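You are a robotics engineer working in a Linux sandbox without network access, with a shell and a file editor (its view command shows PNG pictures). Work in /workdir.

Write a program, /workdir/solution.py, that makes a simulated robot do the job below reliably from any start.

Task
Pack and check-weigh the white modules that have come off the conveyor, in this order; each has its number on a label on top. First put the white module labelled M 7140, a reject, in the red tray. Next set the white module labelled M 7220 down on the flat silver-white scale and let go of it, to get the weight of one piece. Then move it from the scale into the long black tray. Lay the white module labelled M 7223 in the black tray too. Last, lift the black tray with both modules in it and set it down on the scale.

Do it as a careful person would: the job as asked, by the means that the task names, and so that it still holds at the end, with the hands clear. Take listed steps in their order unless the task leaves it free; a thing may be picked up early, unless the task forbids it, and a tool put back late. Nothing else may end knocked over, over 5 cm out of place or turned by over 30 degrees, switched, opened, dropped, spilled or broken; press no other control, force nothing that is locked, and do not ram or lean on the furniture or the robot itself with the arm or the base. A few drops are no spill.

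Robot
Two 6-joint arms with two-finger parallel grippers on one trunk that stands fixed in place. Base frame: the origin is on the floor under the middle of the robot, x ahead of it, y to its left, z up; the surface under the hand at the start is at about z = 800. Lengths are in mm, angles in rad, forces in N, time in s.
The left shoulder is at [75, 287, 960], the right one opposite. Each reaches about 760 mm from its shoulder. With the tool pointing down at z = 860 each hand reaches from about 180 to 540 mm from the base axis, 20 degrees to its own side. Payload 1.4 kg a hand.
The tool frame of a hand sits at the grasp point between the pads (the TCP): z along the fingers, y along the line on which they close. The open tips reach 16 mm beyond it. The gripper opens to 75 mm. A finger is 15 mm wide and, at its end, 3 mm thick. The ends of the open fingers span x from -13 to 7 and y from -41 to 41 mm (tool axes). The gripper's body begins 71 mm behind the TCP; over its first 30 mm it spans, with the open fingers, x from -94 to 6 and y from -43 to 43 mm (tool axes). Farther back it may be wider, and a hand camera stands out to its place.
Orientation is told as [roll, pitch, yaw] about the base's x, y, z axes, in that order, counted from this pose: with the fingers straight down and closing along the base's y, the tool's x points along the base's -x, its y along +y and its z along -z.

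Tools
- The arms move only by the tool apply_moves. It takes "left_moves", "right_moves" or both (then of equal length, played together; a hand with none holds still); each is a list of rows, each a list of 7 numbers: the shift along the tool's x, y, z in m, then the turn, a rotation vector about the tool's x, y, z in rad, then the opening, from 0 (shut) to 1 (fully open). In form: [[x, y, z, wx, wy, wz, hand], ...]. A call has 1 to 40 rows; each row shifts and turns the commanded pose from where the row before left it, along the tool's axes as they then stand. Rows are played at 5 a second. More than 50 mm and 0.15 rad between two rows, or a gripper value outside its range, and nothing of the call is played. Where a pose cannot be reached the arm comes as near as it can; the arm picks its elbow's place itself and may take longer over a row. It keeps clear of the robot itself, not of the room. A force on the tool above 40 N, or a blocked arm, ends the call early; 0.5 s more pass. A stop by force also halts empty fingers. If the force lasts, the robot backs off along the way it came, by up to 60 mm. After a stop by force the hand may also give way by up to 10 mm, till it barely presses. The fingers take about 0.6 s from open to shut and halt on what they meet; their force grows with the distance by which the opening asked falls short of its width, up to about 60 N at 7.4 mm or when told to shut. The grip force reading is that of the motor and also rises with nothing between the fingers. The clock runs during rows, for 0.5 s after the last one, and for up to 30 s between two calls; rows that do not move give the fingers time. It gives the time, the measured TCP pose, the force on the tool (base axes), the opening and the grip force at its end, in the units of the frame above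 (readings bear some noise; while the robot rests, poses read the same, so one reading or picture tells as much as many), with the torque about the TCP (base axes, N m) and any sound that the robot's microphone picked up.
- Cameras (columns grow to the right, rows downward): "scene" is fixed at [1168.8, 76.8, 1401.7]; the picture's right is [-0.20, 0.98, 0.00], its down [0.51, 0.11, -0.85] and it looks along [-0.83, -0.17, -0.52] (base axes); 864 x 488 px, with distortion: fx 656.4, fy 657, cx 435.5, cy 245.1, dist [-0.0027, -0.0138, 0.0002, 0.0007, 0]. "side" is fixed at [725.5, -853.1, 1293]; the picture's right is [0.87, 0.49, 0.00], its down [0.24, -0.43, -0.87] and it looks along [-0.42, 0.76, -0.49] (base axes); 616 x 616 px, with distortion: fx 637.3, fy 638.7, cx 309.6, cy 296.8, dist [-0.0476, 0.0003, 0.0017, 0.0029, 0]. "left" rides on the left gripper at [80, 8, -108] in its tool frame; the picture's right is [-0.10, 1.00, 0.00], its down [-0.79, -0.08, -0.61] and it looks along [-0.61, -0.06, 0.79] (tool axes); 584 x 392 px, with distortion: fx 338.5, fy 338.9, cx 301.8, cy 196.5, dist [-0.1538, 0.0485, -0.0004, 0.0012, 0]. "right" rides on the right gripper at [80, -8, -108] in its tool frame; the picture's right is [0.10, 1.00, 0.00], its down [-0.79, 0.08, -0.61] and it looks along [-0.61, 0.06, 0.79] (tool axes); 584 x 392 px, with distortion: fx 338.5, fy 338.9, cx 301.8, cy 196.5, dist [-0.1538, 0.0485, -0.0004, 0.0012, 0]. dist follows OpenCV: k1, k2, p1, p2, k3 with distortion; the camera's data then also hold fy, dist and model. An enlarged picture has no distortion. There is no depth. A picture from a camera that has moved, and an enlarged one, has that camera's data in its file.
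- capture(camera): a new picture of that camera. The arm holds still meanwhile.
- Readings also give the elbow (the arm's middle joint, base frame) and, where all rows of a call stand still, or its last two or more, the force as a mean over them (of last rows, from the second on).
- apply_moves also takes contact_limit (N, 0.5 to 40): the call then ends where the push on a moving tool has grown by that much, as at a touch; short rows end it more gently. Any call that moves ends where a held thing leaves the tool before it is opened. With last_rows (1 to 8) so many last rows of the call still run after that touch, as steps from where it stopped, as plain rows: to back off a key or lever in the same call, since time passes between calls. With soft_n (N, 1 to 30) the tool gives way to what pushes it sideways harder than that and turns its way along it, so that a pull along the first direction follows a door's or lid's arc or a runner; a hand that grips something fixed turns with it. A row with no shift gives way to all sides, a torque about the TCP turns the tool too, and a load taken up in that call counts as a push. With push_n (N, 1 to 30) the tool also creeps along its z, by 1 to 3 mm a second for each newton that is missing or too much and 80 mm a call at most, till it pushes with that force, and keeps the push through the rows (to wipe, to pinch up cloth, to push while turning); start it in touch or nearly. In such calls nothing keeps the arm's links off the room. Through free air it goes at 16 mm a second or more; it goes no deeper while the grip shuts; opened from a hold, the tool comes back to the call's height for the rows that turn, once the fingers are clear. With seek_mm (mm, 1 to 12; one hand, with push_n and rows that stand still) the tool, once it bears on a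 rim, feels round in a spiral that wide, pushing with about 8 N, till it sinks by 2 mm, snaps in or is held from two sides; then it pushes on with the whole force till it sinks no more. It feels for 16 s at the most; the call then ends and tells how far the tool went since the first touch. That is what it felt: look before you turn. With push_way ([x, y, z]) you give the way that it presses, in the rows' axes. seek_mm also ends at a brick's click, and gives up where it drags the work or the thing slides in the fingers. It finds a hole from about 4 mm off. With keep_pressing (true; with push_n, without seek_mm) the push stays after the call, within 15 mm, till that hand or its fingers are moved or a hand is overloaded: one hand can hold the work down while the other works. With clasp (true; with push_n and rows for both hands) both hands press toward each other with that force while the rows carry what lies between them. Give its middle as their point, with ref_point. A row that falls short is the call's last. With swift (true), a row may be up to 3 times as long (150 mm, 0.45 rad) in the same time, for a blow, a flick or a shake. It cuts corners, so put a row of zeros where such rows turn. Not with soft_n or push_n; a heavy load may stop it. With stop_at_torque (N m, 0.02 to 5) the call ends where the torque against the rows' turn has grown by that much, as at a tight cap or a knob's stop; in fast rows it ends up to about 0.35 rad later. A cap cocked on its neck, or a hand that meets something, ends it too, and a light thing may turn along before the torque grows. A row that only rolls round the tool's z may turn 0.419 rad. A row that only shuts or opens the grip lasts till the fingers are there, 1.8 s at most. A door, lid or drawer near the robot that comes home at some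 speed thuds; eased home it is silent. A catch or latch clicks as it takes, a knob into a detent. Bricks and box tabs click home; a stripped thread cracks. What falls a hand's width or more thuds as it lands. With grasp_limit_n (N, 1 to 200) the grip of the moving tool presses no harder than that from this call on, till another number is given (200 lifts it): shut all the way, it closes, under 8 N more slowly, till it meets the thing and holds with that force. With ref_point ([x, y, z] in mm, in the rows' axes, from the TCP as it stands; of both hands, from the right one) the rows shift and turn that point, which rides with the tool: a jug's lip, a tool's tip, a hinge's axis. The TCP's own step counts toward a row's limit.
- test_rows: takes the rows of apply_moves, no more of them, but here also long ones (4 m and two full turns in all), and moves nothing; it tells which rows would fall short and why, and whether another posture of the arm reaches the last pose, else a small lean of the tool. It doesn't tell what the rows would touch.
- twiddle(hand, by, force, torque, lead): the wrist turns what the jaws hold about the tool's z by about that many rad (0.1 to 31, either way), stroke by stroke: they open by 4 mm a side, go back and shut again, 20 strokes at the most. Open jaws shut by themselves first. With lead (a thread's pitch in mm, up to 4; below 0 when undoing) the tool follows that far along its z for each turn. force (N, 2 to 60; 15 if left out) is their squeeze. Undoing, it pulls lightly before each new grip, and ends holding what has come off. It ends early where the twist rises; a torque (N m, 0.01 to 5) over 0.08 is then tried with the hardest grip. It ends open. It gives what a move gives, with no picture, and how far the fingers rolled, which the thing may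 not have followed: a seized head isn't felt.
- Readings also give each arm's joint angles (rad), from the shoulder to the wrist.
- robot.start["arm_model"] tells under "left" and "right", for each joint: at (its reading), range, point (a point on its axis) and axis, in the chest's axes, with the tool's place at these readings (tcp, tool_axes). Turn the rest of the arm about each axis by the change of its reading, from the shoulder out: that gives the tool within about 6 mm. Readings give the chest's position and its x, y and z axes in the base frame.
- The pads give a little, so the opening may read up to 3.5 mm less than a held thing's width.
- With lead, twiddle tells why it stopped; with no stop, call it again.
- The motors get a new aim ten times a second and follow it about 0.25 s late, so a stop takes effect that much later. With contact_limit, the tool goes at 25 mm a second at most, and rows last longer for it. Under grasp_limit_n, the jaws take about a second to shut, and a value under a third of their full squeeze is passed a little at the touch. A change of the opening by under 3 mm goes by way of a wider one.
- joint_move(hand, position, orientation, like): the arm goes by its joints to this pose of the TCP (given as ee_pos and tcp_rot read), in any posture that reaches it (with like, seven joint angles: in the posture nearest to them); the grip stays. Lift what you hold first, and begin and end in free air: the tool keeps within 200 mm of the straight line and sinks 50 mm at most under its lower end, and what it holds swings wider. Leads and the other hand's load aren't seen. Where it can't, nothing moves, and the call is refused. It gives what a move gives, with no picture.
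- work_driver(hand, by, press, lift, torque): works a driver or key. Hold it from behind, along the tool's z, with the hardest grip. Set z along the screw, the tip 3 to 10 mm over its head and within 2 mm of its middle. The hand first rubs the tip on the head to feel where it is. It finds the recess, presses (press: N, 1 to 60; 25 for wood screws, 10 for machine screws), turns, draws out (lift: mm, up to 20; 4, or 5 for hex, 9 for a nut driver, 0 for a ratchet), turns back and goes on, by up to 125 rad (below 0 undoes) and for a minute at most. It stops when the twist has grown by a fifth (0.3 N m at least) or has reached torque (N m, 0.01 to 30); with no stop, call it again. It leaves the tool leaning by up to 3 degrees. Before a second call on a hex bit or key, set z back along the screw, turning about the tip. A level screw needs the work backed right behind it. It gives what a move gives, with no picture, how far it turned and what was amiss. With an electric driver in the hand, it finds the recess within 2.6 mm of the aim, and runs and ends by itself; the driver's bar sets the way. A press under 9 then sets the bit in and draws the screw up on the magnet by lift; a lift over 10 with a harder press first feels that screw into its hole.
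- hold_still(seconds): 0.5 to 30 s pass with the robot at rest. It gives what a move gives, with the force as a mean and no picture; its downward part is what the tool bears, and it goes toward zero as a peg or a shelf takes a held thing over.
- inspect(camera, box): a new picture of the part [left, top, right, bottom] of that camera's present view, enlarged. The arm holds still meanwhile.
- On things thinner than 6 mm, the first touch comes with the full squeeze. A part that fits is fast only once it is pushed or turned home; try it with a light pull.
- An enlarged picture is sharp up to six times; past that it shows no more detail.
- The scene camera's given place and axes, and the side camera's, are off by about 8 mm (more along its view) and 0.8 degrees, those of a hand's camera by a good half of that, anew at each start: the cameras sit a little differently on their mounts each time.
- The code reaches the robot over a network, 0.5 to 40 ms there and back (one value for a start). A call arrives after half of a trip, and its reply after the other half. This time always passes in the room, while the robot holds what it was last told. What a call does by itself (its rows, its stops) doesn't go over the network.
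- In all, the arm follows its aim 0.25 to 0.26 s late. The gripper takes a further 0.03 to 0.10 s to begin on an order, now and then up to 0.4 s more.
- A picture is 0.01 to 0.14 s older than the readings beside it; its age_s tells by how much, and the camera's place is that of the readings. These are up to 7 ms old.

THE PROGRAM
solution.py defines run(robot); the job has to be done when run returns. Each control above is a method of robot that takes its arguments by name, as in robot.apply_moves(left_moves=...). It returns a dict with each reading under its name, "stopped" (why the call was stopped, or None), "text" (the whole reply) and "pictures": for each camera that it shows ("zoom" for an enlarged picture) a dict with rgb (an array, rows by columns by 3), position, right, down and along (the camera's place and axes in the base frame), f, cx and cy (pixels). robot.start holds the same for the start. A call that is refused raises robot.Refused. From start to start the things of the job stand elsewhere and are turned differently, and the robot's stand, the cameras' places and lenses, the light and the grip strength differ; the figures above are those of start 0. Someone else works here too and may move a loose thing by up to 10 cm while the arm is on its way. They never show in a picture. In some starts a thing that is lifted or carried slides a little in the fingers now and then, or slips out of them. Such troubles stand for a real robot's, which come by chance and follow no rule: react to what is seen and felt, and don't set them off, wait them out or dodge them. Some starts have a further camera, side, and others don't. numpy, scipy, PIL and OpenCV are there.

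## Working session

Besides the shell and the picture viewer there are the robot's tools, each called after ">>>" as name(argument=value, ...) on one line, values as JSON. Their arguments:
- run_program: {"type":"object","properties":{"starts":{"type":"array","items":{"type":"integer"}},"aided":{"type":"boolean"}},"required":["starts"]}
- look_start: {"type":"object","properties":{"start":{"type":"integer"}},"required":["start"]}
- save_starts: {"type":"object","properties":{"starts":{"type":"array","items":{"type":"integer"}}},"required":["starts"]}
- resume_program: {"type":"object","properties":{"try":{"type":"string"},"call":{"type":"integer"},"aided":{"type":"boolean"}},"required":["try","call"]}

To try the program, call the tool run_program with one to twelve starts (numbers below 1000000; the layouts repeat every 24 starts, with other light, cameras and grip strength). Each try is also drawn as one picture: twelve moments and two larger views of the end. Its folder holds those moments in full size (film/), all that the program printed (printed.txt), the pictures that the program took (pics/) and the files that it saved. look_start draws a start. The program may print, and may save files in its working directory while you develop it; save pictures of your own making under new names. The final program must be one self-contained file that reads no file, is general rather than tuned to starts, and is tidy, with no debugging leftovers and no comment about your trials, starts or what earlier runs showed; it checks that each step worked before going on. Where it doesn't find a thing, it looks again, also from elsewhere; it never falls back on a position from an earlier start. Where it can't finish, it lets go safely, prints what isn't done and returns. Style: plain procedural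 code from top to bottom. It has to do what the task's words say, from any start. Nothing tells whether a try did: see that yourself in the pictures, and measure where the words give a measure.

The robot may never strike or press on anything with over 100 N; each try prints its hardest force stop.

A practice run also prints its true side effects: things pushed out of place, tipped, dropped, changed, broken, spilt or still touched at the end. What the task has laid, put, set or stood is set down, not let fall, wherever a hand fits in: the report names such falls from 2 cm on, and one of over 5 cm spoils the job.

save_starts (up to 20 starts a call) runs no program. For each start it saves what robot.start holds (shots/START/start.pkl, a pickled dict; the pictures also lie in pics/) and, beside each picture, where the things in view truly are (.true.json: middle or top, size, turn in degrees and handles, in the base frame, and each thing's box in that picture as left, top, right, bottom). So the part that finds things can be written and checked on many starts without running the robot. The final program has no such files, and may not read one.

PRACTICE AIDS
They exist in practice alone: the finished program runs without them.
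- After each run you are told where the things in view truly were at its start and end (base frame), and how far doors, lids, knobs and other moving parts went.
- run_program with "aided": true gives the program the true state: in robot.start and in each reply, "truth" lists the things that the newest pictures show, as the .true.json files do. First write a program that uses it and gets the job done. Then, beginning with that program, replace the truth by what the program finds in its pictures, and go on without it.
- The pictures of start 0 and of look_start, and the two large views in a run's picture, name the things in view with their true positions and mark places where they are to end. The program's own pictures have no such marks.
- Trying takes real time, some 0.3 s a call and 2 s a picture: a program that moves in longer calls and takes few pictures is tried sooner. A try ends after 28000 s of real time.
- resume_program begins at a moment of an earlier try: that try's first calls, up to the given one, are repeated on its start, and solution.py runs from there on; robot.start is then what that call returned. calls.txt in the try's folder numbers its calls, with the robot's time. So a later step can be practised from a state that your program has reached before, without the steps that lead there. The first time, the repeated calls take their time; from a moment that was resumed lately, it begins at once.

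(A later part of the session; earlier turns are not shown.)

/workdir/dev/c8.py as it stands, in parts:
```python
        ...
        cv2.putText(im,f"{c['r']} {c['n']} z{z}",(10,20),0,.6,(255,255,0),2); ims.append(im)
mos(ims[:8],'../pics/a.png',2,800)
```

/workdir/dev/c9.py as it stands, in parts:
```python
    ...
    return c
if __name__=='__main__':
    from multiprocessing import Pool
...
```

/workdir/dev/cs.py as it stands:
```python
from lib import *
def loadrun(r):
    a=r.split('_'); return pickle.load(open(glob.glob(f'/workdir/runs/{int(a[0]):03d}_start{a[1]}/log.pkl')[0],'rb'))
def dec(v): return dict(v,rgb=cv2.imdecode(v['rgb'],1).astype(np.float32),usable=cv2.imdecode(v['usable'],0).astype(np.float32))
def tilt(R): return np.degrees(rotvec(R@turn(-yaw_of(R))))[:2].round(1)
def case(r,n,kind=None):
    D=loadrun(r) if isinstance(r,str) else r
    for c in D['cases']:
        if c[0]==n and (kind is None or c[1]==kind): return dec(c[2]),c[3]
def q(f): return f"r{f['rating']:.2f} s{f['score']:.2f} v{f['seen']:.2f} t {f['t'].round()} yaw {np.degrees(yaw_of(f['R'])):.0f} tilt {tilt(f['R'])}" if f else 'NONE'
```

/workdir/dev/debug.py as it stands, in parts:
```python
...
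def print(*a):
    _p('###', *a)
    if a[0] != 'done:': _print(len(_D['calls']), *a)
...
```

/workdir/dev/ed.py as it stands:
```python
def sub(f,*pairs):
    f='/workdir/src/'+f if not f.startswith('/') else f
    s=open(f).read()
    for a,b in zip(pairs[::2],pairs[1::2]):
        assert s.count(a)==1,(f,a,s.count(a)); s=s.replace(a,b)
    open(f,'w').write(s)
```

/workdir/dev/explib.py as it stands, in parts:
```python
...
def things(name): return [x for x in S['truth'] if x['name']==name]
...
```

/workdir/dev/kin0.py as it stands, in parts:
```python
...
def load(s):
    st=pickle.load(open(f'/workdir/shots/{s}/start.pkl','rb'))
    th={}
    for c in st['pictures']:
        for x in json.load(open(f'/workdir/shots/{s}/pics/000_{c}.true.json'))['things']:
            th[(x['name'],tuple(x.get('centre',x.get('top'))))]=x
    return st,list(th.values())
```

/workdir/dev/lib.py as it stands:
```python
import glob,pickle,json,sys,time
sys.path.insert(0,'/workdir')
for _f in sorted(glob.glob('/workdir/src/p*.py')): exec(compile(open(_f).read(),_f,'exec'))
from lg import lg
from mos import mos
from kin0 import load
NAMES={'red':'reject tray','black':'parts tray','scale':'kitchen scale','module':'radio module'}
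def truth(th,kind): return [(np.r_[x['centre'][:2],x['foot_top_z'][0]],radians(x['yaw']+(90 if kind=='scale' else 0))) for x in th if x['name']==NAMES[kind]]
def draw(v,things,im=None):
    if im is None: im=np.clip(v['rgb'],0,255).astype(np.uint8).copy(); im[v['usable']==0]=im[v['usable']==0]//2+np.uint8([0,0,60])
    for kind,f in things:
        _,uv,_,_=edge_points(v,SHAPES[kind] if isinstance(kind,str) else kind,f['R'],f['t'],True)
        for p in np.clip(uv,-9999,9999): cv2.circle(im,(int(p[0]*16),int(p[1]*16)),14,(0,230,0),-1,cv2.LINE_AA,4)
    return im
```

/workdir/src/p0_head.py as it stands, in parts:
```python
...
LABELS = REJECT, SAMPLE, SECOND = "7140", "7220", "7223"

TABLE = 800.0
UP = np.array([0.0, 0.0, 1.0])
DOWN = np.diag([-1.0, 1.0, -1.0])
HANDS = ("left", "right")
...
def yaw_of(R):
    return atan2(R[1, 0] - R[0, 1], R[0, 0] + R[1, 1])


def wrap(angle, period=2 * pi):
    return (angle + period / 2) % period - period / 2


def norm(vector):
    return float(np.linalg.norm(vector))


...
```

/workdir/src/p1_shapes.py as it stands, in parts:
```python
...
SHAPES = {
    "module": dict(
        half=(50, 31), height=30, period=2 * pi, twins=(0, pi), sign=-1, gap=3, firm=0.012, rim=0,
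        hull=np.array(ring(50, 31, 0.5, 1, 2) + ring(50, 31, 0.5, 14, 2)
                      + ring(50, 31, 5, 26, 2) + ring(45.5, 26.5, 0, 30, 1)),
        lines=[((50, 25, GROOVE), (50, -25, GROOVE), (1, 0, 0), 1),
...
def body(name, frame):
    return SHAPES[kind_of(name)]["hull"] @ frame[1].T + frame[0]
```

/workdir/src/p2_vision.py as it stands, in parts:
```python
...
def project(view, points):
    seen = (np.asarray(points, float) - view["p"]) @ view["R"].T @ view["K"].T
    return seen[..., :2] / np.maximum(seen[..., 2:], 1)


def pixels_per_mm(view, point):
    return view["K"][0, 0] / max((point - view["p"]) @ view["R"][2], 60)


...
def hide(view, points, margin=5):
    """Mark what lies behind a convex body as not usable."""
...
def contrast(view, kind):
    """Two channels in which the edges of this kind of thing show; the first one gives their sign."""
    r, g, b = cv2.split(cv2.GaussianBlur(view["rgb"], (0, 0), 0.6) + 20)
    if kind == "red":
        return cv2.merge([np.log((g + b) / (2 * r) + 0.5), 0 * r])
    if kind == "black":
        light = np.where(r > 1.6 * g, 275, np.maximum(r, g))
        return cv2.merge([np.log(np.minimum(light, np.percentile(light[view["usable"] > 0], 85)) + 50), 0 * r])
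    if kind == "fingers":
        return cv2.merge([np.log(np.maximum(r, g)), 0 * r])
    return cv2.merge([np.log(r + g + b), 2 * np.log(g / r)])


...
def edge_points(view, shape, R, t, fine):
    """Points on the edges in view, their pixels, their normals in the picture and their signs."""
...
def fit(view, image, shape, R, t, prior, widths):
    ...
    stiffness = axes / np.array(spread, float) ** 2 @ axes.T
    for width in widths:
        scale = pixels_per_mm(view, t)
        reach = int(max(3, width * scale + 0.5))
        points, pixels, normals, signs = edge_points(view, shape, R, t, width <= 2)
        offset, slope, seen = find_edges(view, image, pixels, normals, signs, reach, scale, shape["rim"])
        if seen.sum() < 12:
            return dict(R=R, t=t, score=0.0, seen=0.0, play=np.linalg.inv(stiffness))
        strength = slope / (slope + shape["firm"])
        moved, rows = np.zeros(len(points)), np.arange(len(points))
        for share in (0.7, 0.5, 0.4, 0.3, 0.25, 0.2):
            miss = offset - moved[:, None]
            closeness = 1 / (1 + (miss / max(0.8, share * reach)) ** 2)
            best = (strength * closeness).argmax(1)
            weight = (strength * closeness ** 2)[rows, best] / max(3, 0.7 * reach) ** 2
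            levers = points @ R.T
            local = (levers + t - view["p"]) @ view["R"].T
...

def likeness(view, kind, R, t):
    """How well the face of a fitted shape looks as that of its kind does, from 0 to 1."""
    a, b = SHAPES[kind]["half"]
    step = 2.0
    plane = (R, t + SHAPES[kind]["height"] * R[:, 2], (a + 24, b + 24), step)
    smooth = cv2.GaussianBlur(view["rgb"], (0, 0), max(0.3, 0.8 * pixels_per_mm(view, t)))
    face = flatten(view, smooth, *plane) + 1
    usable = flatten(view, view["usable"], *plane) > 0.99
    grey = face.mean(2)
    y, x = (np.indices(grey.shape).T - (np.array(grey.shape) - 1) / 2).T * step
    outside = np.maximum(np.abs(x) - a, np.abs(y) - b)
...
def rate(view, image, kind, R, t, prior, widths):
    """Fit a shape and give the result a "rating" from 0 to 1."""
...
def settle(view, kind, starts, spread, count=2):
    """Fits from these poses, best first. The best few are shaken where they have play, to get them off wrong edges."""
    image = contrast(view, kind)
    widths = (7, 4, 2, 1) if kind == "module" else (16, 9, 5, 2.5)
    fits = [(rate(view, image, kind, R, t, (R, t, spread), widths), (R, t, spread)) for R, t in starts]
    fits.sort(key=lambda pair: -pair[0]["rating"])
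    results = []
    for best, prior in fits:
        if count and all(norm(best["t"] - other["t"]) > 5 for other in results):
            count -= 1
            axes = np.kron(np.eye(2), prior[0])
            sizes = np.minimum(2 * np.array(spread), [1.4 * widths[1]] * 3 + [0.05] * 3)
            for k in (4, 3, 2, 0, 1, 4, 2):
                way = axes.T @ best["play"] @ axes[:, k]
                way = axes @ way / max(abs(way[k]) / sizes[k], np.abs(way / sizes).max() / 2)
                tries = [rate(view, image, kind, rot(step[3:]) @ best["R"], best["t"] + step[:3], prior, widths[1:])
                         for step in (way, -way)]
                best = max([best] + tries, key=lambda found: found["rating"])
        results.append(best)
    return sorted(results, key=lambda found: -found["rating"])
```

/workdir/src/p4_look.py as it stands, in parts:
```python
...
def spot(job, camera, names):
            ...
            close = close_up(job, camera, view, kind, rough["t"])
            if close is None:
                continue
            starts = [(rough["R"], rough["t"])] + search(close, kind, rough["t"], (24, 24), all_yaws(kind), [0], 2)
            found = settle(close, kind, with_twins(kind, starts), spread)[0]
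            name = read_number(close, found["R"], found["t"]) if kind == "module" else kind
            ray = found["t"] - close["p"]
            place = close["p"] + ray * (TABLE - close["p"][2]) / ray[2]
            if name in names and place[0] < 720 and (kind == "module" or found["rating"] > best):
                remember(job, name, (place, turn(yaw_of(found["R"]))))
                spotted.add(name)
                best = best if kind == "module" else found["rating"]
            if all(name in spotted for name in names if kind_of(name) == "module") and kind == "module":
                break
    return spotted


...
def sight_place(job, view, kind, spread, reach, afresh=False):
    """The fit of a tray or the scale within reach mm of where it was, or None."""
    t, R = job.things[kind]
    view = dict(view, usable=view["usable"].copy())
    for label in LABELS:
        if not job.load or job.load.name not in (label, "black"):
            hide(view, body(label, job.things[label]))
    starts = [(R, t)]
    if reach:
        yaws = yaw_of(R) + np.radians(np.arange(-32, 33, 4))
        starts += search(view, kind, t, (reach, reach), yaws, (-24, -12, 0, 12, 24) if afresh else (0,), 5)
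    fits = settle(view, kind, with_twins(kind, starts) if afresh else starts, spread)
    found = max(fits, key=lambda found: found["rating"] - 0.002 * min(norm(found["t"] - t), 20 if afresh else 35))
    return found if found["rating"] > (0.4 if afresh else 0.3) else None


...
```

```bash
cd /workdir/dev; python3 - <<'EOF'
from ed import sub
sub('p2_vision.py','''def likeness(view, kind, R, t):
    """How well the face of a fitted shape looks as that of its kind does, from 0 to 1."""
''','''def dark_cover(view, R, t):
    """How well the black tray, if it stood there, would account for the dark part of the picture."""
    light, usable = np.log(view["rgb"][::2, ::2, :2].max(2) + 70), view["usable"][::2, ::2] > 0
    outline = cv2.convexHull((project(view, body("black", (t, R))) / 2).clip(-9999, 9999).astype(np.int32))
    outside = cv2.fillConvexPoly(np.ones(light.shape, np.uint8), outline, 0)
    apart = 2 * cv2.distanceTransform(outside, cv2.DIST_L2, 3) / pixels_per_mm(view, t)
    inner, around = usable & (apart == 0), usable & (apart > 0) & (apart < 70)
    if min(inner.sum(), around.sum()) < 50:
        return 0.0
    tray, ground = np.percentile(light[inner], 40), np.percentile(light[around], 70)
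    dark, white = light < tray + 0.4 * (ground - tray), light > ground
    cover = np.sum(dark & inner) / (np.sum(inner & ~white | around & dark) + 0.3 * np.sum(inner & white))
    return float(1.3 * cover * np.clip((ground - tray) / 0.3, 0, 1))


def likeness(view, kind, R, t):
    """How well the face of a fitted shape looks as that of its kind does, from 0 to about 1."""
    if kind == "black":
        return dark_cover(view, R, t)
''','''    if kind == "black":
        light, ground = face[..., :2].max(2)[inner], np.percentile(grey[around], 80)
        return min(1.0, 1.7 * np.sum(light < 0.8 * ground) / (np.sum(light < 1.2 * ground) + 1))
''','')
sub('p4_look.py','''    view = dict(view, usable=view["usable"].copy())
    for label in LABELS:
        if not job.load or job.load.name not in (label, "black"):
            hide(view, body(label, job.things[label]))
''','''    if afresh:
        t = np.r_[t[:2], np.clip(t[2], TABLE, TABLE + 20)]
    else:
        view = dict(view, usable=view["usable"].copy())
        for label in LABELS:
            if not job.load or job.load.name not in (label, "black"):
                hide(view, body(label, job.things[label]))
''','''    found = max(fits, key=lambda found: found["rating"] - 0.002 * min(norm(found["t"] - t), 20 if afresh else 35))
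    return found if found["rating"] > (0.4 if afresh else 0.3) else None
''','''    fits = [found for found in fits if found["rating"] > (0.35 if afresh else 0.25)
            and -22 < found["t"][2] - TABLE < 55 and found["t"][0] < BELT]
    usual = 40 if afresh else 0
    return max(fits, default=None,
               key=lambda found: found["rating"] * (1 - 0.005 * np.clip(norm(found["t"] - t) - usual, 0, 40)))
''','''place[0] < 720 and''','place[0] < BELT and')
sub('p0_head.py','TABLE = 800.0\n','TABLE = 800.0  # height of the table\nBELT = 720.0  # x from which on the conveyor takes up the table\n')
EOF
cat > bp.py <<'EOF'
from cs import *
from multiprocessing import Pool
cv2.setNumThreads(1)
kinds=sys.argv[1].split(',')
def work(r):
  D=loadrun(r); out=[]
  for n,k,v,a in D['cases']:
    if k!='place' or a[0] not in kinds or (r=='9_4' and n>114): continue
    v=dec(v); kind,job,args=a[:3]; res=a[-1]
    if isinstance(job,tuple):
        if a[3]!=130: continue
        job,args=SimpleNamespace(things={kind:job},load=SimpleNamespace(name='black')),([25,25,15,.08,.08,.2],130,True)
    fr,reach=job.things[kind],args[1]
    th=[c[2]['truth'] for c in D['calls'][:n] if c[2].get('truth') and truth(c[2]['truth'],kind)]
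    T=truth(th[-1],kind)[0] if th else (fr[0],0)
    f=sight_place(job,v,kind,*args)
    dy=f and np.degrees(wrap(yaw_of(f['R'])-T[1],pi/2 if kind=='red' else SHAPES[kind]['period']))
    im=None; line=''
    if f is None or res is None or f['rating']<.33 or norm(f['t']-res['t'])>8 or norm(f['t']-T[0])>45 or abs(dy)>12:
        line=' '.join(map(str,(r,n,kind,reach,q(f),f and f"err {(f['t']-T[0]).round()} {dy:.0f}",'| was',res and f"r{res['rating']:.2f} {(res['t']-T[0]).round()}")))
        im=draw(v,[(kind,f)] if f else []); cv2.putText(im,f'{r} {n}',(5,20),0,.7,(255,255,0),2)
    out.append((f['rating'] if f else 0,line,im,reach==130))
  return out
if __name__=='__main__':
    O=[o for out in Pool(2).map(work,sys.argv[2:],1) for o in out]
    for o in O:
        if o[1]: print(o[1])
    print(len(O),'cases; ratings afresh',np.percentile([o[0] for o in O if o[3]],[0,5,25,50]).round(2),'other',np.percentile([o[0] for o in O if not o[3]],[0,5,25,50]).round(2))
    ims=[o[2][:340] for o in O if o[1]]
    if ims: mos(ims[:15],f'../pics/{kinds[0]}.png',3,560)
EOF
time python3 bp.py black 8_1 8_2 8_3 8_4 8_5 8_6 9_2 9_4 9_5 9_7 9_8 9_9 9_10 9_11
```

```text
8_2 98 black 130 r0.53 s0.62 v0.87 t [623. -57. 821.] yaw 91 tilt [-2.7 -1.6] err [ 20. -26.  21.] 0 | was None
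8_2 104 black 130 r0.52 s0.61 v0.86 t [620. -58. 823.] yaw 91 tilt [-2.6 -0.8] err [ 17. -27.  23.] 0 | was None
8_2 110 black 130 r0.47 s0.57 v0.91 t [597. -64. 839.] yaw 93 tilt [-2.4  2.7] err [ -6. -33.  39.] 2 | was None
8_2 123 black 130 r0.63 s0.70 v0.87 t [601. -62. 846.] yaw 92 tilt [-4.  -6.9] err [ -2. -31.  46.] 1 | was r0.36 [-32. -25. -13.]
8_2 126 black 130 NONE None | was r0.38 [104. -26. -28.]
8_2 128 black 130 r0.64 s0.75 v0.91 t [602. -63. 849.] yaw 92 tilt [-4.3 -7.1] err [ -1. -32.  49.] 1 | was r0.34 [ 47. -10. -39.]
8_2 130 black 130 r0.37 s0.56 v0.86 t [631. -64. 839.] yaw 94 tilt [-4.4 -8. ] err [ 28. -33.  39.] 3 | was r0.41 [169. -16. -56.]
8_2 134 black 130 NONE None | was r0.53 [ 40.  55. -41.]
8_2 141 black 130 r0.56 s0.64 v0.75 t [604. -70. 829.] yaw 90 tilt [-2.6  4.7] err [  1. -39.  29.] -1 | was None
8_2 156 black 130 r0.48 s0.60 v0.84 t [617. -55. 830.] yaw 92 tilt [-2.  -0.6] err [ 14. -24.  30.] 1 | was None
8_2 176 black 130 r0.47 s0.58 v0.83 t [602. -59. 836.] yaw 92 tilt [-1.6  2.3] err [ -1. -28.  36.] 1 | was None
8_4 380 black 130 r0.42 s0.59 v0.66 t [539. 456. 841.] yaw 92 tilt [0.1 0.1] err [-18.  11.  23.] 2 | was r0.49 [-3.  0.  5.]
9_2 101 black 0 NONE None | was None
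9_2 157 black 130 r0.57 s0.72 v0.82 t [591. -74. 827.] yaw 92 tilt [-4.9  1.2] err [-12. -43.  27.] 1 | was r0.60 [ -6. -45.  23.]
9_2 161 black 30 r0.28 s0.49 v0.31 t [620. -27. 820.] yaw 93 tilt [ 1.3 -0.5] err [17.  4. 20.] 2 | was None
9_2 170 black 130 r0.56 s0.73 v0.84 t [591. -76. 822.] yaw 91 tilt [-4.7  1.1] err [-12. -45.  22.] 0 | was r0.63 [ -7. -43.  18.]
9_2 173 black 30 r0.53 s0.63 v0.50 t [600. -65. 830.] yaw 91 tilt [-0.3 -1.1] err [ -3. -34.  30.] -0 | was r0.55 [ -4. -13.  29.]
9_4 111 black 130 r0.45 s0.55 v0.97 t [630. 138. 805.] yaw 92 tilt [-1.7 -1.6] err [-0. -5.  5.] 2 | was r0.60 [ 72. -17. -18.]
9_4 114 black 130 r0.43 s0.50 v0.81 t [601. 136. 827.] yaw 87 tilt [-1.5  2.6] err [-29.  -7.  27.] -3 | was r0.56 [144.  14.  13.]
9_8 133 black 120 r0.31 s0.63 v0.39 t [620.  23. 796.] yaw 67 tilt [-0.   0.1] err [ 1.  1. -4.] -0 | was r0.48 [ 1.  1. -4.]
9_8 135 black 0 NONE None | was None
9_8 138 black 120 r0.33 s0.64 v0.42 t [620.  24. 796.] yaw 67 tilt [-0. -0.] err [ 1.  2. -4.] -0 | was r0.49 [ 1.  2. -4.]
9_9 167 black 120 r0.31 s0.58 v0.46 t [603. -27. 808.] yaw 93 tilt [-0.1  0. ] err [-5.  4.  8.] 3 | was r0.46 [-5.  4.  8.]
9_9 170 black 0 r0.32 s0.52 v0.22 t [605. -29. 810.] yaw 92 tilt [-0.1 -0.1] err [-3.  2. 10.] 2 | was r0.33 [-3.  2. 10.]
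165 cases; ratings afresh [0.   0.41 0.53 0.58] other [0.   0.31 0.39 0.53]
real	1m7.493s
user	2m10.192s
sys	0m1.597s
```

View /workdir/pics/black.png

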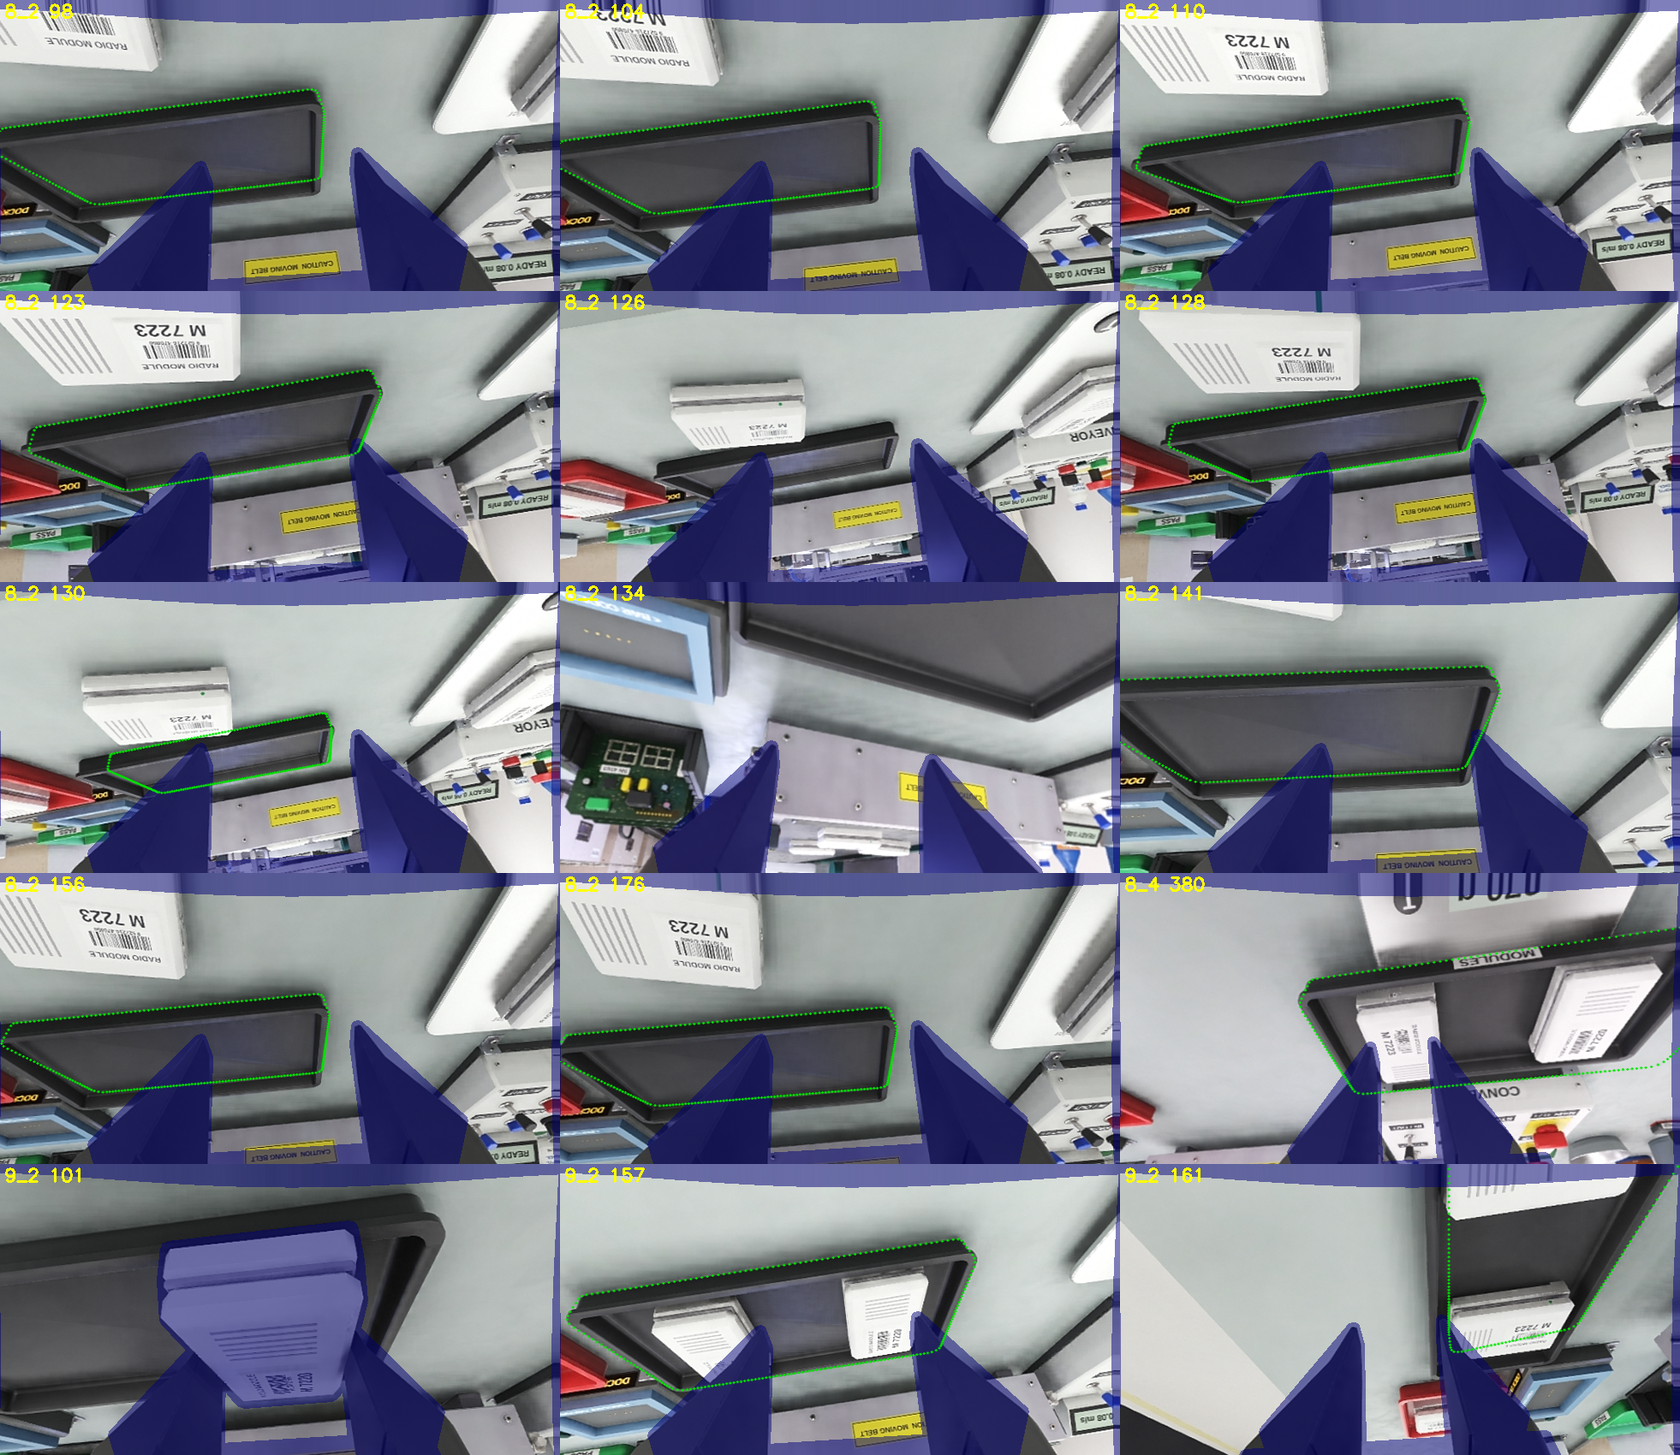

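```bash
cd /workdir/dev; python3 - <<'EOF'
from ed import sub
sub('p2_vision.py','strength = slope / (slope + shape["firm"])','strength = slope / (slope + shape["firm"] * max(1, width / 4))  # far off, only bold edges draw',
'''    fits = [(rate(view, image, kind, R, t, (R, t, spread), widths), (R, t, spread)) for R, t in starts]
''','''    wide = [(28,) + widths] if kind == "black" and spread[0] > 8 else []
    fits = [(rate(view, image, kind, R, t, (R, t, spread), reach), (R, t, spread))
            for R, t in starts for reach in [widths] + wide]
''')
EOF
time python3 bp.py black 8_1 8_2 8_3 8_4 8_5 8_6 9_2 9_4 9_5 9_7 9_8 9_9 9_10 9_11
```

```text
8_2 98 black 130 r0.68 s0.73 v0.80 t [609. -60. 841.] yaw 91 tilt [-2.6 -8.1] err [  6. -29.  41.] 0 | was None
8_2 104 black 130 r0.66 s0.72 v0.80 t [608. -60. 841.] yaw 91 tilt [-2.5 -7.9] err [  5. -29.  41.] 0 | was None
8_2 110 black 130 r0.68 s0.74 v0.89 t [605. -64. 845.] yaw 91 tilt [-3.4 -7.5] err [  2. -33.  45.] 0 | was None
8_2 123 black 130 r0.64 s0.71 v0.87 t [601. -62. 846.] yaw 92 tilt [-3.9 -6.9] err [ -2. -31.  46.] 1 | was r0.36 [-32. -25. -13.]
8_2 126 black 130 r0.39 s0.60 v0.87 t [633. -65. 843.] yaw 93 tilt [-4.9 -8.7] err [ 30. -34.  43.] 2 | was r0.38 [104. -26. -28.]
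8_2 128 black 130 r0.65 s0.75 v0.92 t [602. -63. 849.] yaw 92 tilt [-4.3 -7.1] err [ -1. -32.  49.] 1 | was r0.34 [ 47. -10. -39.]
8_2 130 black 130 NONE None | was r0.41 [169. -16. -56.]
8_2 134 black 130 NONE None | was r0.53 [ 40.  55. -41.]
8_2 141 black 130 r0.70 s0.73 v0.75 t [614. -66. 831.] yaw 90 tilt [-2.2 -7.9] err [ 11. -35.  31.] -1 | was None
8_2 156 black 130 r0.67 s0.74 v0.82 t [611. -58. 844.] yaw 91 tilt [-2.2 -8.7] err [  8. -27.  44.] 0 | was None
8_2 176 black 130 r0.65 s0.71 v0.84 t [611. -59. 841.] yaw 91 tilt [-2.1 -8.7] err [  8. -28.  41.] 0 | was None
8_4 380 black 130 r0.43 s0.60 v0.67 t [541. 455. 839.] yaw 92 tilt [ 0.2 -0.5] err [-16.  10.  21.] 2 | was r0.49 [-3.  0.  5.]
9_2 101 black 0 NONE None | was None
9_2 157 black 130 r0.57 s0.73 v0.82 t [591. -74. 827.] yaw 91 tilt [-5.1  1.1] err [-12. -43.  27.] 0 | was r0.60 [ -6. -45.  23.]
9_2 161 black 30 r0.28 s0.49 v0.30 t [624. -26. 816.] yaw 94 tilt [ 2.1 -0.2] err [21.  5. 16.] 3 | was None
9_2 170 black 130 r0.57 s0.73 v0.84 t [592. -76. 822.] yaw 91 tilt [-4.9  1. ] err [-11. -45.  22.] 0 | was r0.63 [ -7. -43.  18.]
9_2 173 black 30 r0.53 s0.63 v0.50 t [600. -65. 830.] yaw 91 tilt [-0.2 -1.1] err [ -3. -34.  30.] -0 | was r0.55 [ -4. -13.  29.]
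9_4 111 black 130 r0.46 s0.55 v0.97 t [630. 138. 806.] yaw 93 tilt [-1.7 -1.6] err [-0. -5.  6.] 3 | was r0.60 [ 72. -17. -18.]
9_4 114 black 130 r0.40 s0.48 v0.86 t [640. 142. 804.] yaw 93 tilt [ 0.8 -4.1] err [10. -1.  4.] 3 | was r0.56 [144.  14.  13.]
9_8 133 black 120 r0.31 s0.63 v0.39 t [620.  23. 796.] yaw 67 tilt [-0.   0.1] err [ 1.  1. -4.] -0 | was r0.48 [ 1.  1. -4.]
9_8 135 black 0 NONE None | was None
9_8 138 black 120 r0.33 s0.64 v0.42 t [620.  24. 796.] yaw 67 tilt [-0. -0.] err [ 1.  2. -4.] -0 | was r0.49 [ 1.  2. -4.]
9_9 167 black 120 r0.31 s0.58 v0.46 t [603. -28. 808.] yaw 93 tilt [-0.1  0. ] err [-5.  3.  8.] 3 | was r0.46 [-5.  4.  8.]
9_9 170 black 0 r0.31 s0.50 v0.23 t [605. -29. 810.] yaw 92 tilt [-0.1 -0.1] err [-3.  2. 10.] 2 | was r0.33 [-3.  2. 10.]
165 cases; ratings afresh [0.   0.4  0.54 0.6 ] other [0.   0.31 0.39 0.53]
real	1m24.970s
user	2m44.535s
sys	0m1.965s
```

```bash
cd /workdir/dev; cat > c10.py <<'EOF'
from cs import *
ims=[]
for s in sys.argv[1:]:
    r,n=s.split(':'); V,a=case(r,int(n),'place'); kind,job,args=a[:3]
    if isinstance(job,tuple): job,args=SimpleNamespace(things={kind:job},load=SimpleNamespace(name='black')),([25,25,15,.08,.08,.2],130,True)
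    t,R=job.things[kind]
    f=sight_place(job,V,kind,*args); g=sight_place(job,V,kind,[10,10,6,.04,.04,.05],0)
    print(s,q(f),'|',q(g),'| prior',t.round())
    im=draw(V,[(kind,g)] if g else [])
    for p in np.clip(edge_points(V,SHAPES[kind],R,t,True)[1],-9999,9999): cv2.circle(im,(int(p[0]*16),int(p[1]*16)),14,(255,0,255),-1,cv2.LINE_AA,4)
    cv2.putText(im,s,(5,20),0,.7,(255,255,0),2); ims.append(im[:340])
mos(ims,'../pics/a.png',3,600)
EOF
python3 c10.py 9_2:99 9_2:101 9_2:107 9_8:133 9_8:135 9_8:141 9_9:170 9_2:140 9_2:161
```

```text
9_2:99 r0.47 s0.64 v0.46 t [596. -53. 823.] yaw 91 tilt [-0.1 -0.1] | r0.49 s0.66 v0.46 t [597. -53. 823.] yaw 91 tilt [-0.2 -0.6] | prior [593. -54. 823.]
9_2:101 NONE | NONE | prior [596. -53. 823.]
9_2:107 r0.43 s0.63 v0.29 t [594. -49. 822.] yaw 91 tilt [ 0.2 -0. ] | r0.55 s0.73 v0.31 t [608. -54. 833.] yaw 91 tilt [-0.4 -1.6] | prior [597. -53. 824.]
9_8:133 r0.31 s0.63 v0.39 t [620.  23. 796.] yaw 67 tilt [-0.   0.1] | r0.31 s0.62 v0.39 t [619.  24. 796.] yaw 66 tilt [-0.1  0.3] | prior [619.  25. 796.]
9_8:135 NONE | r0.31 s0.48 v0.17 t [620.  35. 791.] yaw 67 tilt [ 1.4 -0.1] | prior [620.  23. 796.]Traceback (most recent call last):
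  File "/workdir/dev/c10.py", line 4, in <module>
    r,n=s.split(':'); V,a=case(r,int(n),'place'); kind,job,args=a[:3]
                      ^^^
TypeError: cannot unpack non-iterable NoneType object
```

View /workdir/pics/a.png

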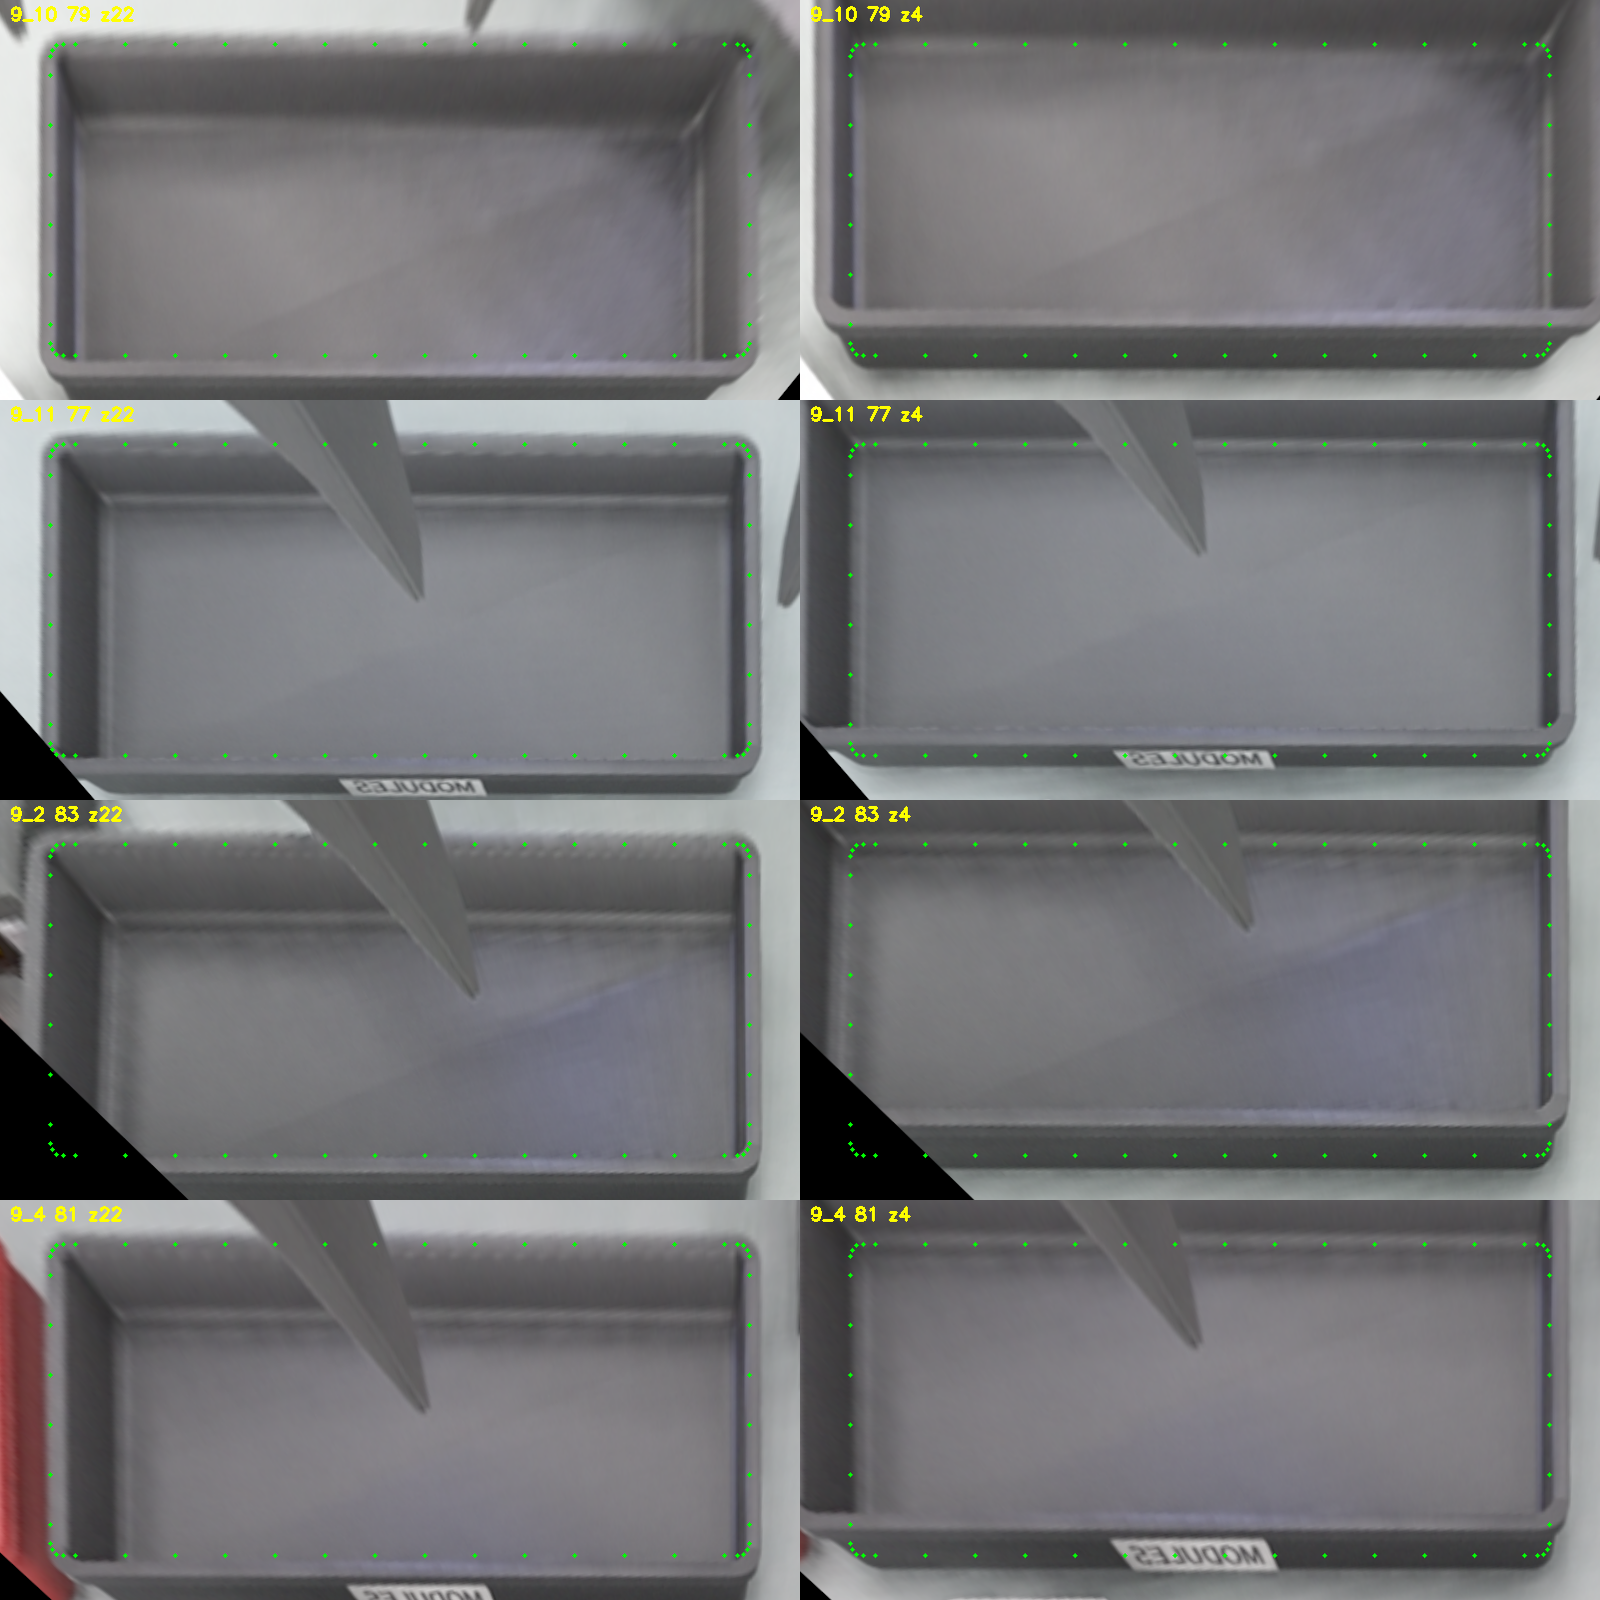

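```bash
cd /workdir/dev; grep -n "place black" ../runs/009_start8/trace.txt | sed -n 5,10p | cut -c1-110; python3 c10.py 9_2:99 9_2:101 9_2:107 9_8:133 9_8:135 9_8:138 9_9:170 9_2:140 9_2:161 | tail -4
```

```text
81:[108 t=138] place black r0.69 s0.71 v0.91 tilt [1.1, -0.7] shift [-1, 2, 6]
88:[117 t=158] place black r0.70 s0.73 v0.88 tilt [0.2, 0.0] shift [0, -1, 0]
102:[133 t=179] place black r0.48 s0.63 v0.39 tilt [-0.0, 0.1] shift [1, -2, -1]
105:[135 t=182] place black NONE shift None
107:[138 t=184] place black r0.49 s0.64 v0.42 tilt [-0.0, -0.0] shift [1, 0, 1]
110:[142 t=188] place black r0.47 s0.72 v0.24 tilt [-0.0, -0.1] shift [2, 1, 0]
9_8:138 r0.33 s0.64 v0.42 t [620.  24. 796.] yaw 67 tilt [-0. -0.] | r0.33 s0.64 v0.42 t [620.  24. 797.] yaw 67 tilt [-0.1  0.1] | prior [620.  23. 796.]
9_9:170 r0.31 s0.50 v0.23 t [605. -29. 810.] yaw 92 tilt [-0.1 -0.1] | r0.34 s0.56 v0.22 t [605. -29. 810.] yaw 92 tilt [-0.5 -0.6] | prior [603. -27. 808.]
9_2:140 r0.38 s0.60 v0.26 t [601. -26. 803.] yaw 93 tilt [-0.2  0.1] | r0.39 s0.62 v0.26 t [601. -27. 803.] yaw 93 tilt [-0.1  0.2] | prior [600. -25. 802.]
9_2:161 r0.28 s0.49 v0.30 t [624. -26. 816.] yaw 94 tilt [ 2.1 -0.2] | NONE | prior [580. -55. 812.]
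```

View /workdir/pics/a.png

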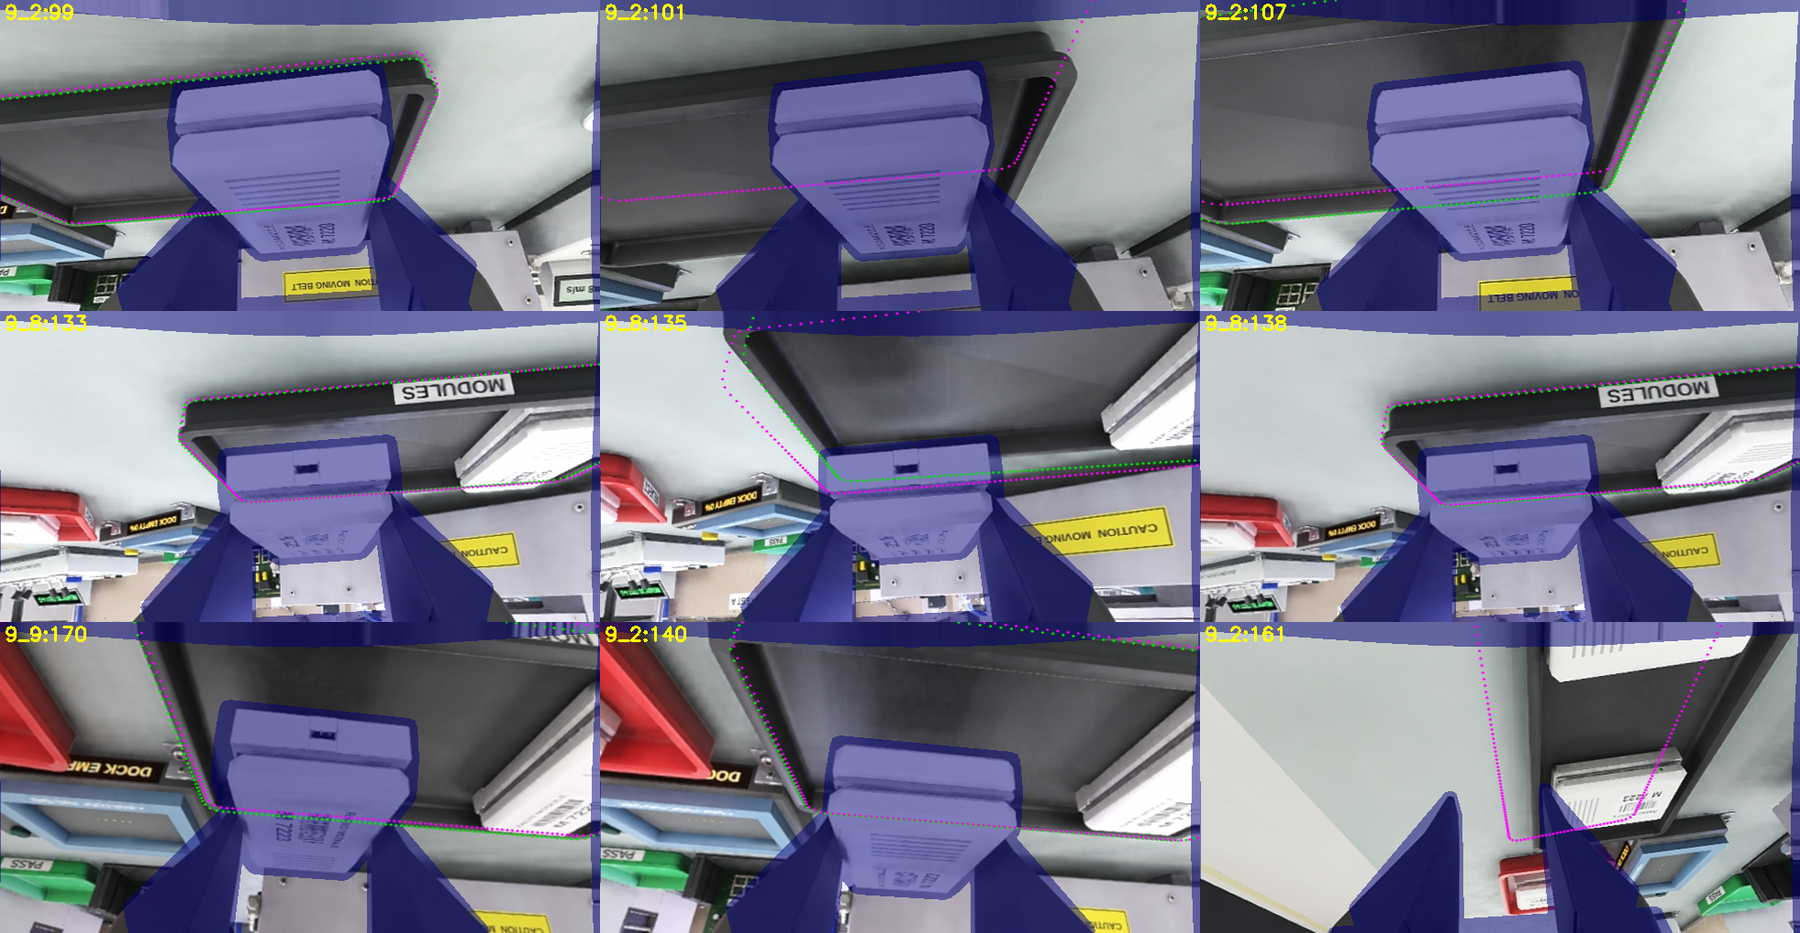

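```bash
cd /workdir/dev; python3 - <<'EOF'
from cs import *
for r,ns in (('9_2',range(98,108)),('9_8',range(132,143))):
    D=loadrun(r)
    for n in ns:
        name,k,q_=D['calls'][n-1]
        h='left' if r=='9_2' else None
        o=f'{r} {n} {name} t={q_.get("t")} '
        for h in HANDS:
            if h+'_moves' in k: o+=f"{h} rows {len(k[h+'_moves'])} pos {q_[h+'_ee_pos']} rot {q_[h+'_tcp_rot']} q {q_[h+'_joint angles']} stop {q_['stopped']}"
        if name=='capture':
            p=list(q_['pictures'].values())[0]; o+=f"keys {[x for x in q_ if x not in ('pictures','truth','stopped')]} cam {np.round(p['position'],1)} along {np.round(p['along'],3)} age {p.get('age_s')}"
        print(o)
EOF
```

```text
9_2 98 apply_moves t=131.1 left rows 1 pos [531.2, 19.6, 896.0] rot [-0.073, -0.672, 0.071] q [0.597, 0.726, 0.0, 1.257, 0.559, 1.904, 0.539] stop None
9_2 99 capture t=None keys ['taken'] cam [400.8  25.8 929.8] along [ 0.971 -0.048 -0.233] age 0.04
9_2 100 apply_moves t=133.6 left rows 5 pos [592.7, 18.8, 892.3] rot [-0.077, -0.672, 0.066] q [0.532, 1.002, 0.0, 0.778, 0.742, 1.862, 0.48] stop None
9_2 101 capture t=None keys ['taken'] cam [462.3  26.1 925.6] along [ 0.971 -0.054 -0.235] age 0.048
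9_2 102 apply_moves t=135.8 left rows 5 pos [534.0, 24.6, 881.0] rot [-0.047, -0.628, 0.033] q [0.579, 0.773, 0.0, 1.215, 0.592, 1.874, 0.51] stop None
9_2 103 apply_moves t=136.7 left rows 2 pos [532.5, 21.0, 888.8] rot [-0.064, -0.656, 0.049] q [0.59, 0.745, 0.0, 1.246, 0.562, 1.887, 0.52] stop None
9_2 104 capture t=None keys ['taken'] cam [402.8  29.3 924.7] along [ 0.966 -0.063 -0.25 ] age 0.04
9_2 105 apply_moves t=139.4 left rows 5 pos [590.9, 21.9, 901.9] rot [-0.08, -0.679, 0.065] q [0.531, 0.969, 0.0, 0.808, 0.737, 1.861, 0.473] stop None
9_2 106 apply_moves t=140.2 left rows 1 pos [593.8, 21.6, 892.1] rot [-0.077, -0.66, 0.049] q [0.524, 1.012, 0.0, 0.756, 0.759, 1.841, 0.459] stop None
9_2 107 capture t=None keys ['taken'] cam [463.6  31.6 927.3] along [ 0.966 -0.071 -0.248] age 0.037
9_8 132 apply_moves t=179.4 left rows 2 pos [517.8, -12.6, 870.0] rot [0.03, -0.632, -0.421] q [0.63, 0.778, 0.0, 1.262, 0.487, 1.723, 0.171] stop None
9_8 133 capture t=None keys ['taken'] cam [403.2  44.2 910.2] along [ 0.862 -0.424 -0.279] age 0.026
9_8 134 apply_moves t=181.5 left rows 4 pos [564.6, -38.0, 864.9] rot [0.038, -0.608, -0.421] q [0.62, 1.117, 0.0, 0.646, 0.787, 1.721, 0.164] stop None
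9_8 135 capture t=None keys ['taken'] cam [450.2  17.4 908.1] along [ 0.858 -0.416 -0.302] age 0.023
9_8 136 apply_moves t=183.2 left rows 4 pos [513.6, -8.9, 847.1] rot [0.047, -0.595, -0.415] q [0.635, 0.815, 0.0, 1.276, 0.475, 1.74, 0.183] stop None
9_8 137 apply_moves t=184.2 left rows 2 pos [516.9, -15.8, 868.6] rot [0.051, -0.628, -0.421] q [0.644, 0.794, 0.0, 1.241, 0.501, 1.751, 0.183] stop None
9_8 138 capture t=None keys ['taken'] cam [401.2  38.5 909.2] along [ 0.868 -0.409 -0.283] age 0.046
9_8 139 apply_moves t=186.3 left rows 4 pos [565.6, -38.9, 882.2] rot [0.04, -0.632, -0.424] q [0.621, 1.089, 0.0, 0.641, 0.796, 1.726, 0.161] stop None
9_8 140 apply_moves t=187.2 left rows 2 pos [566.6, -36.4, 872.3] rot [0.04, -0.625, -0.421] q [0.616, 1.093, 0.0, 0.67, 0.77, 1.726, 0.161] stop None
9_8 141 apply_moves t=187.9 left rows 1 pos [566.3, -33.3, 865.4] rot [0.037, -0.608, -0.419] q [0.611, 1.107, 0.0, 0.663, 0.778, 1.716, 0.159] stop None
9_8 142 capture t=None keys ['taken'] cam [452.   21.6 908.4] along [ 0.858 -0.414 -0.302] age 0.033
```

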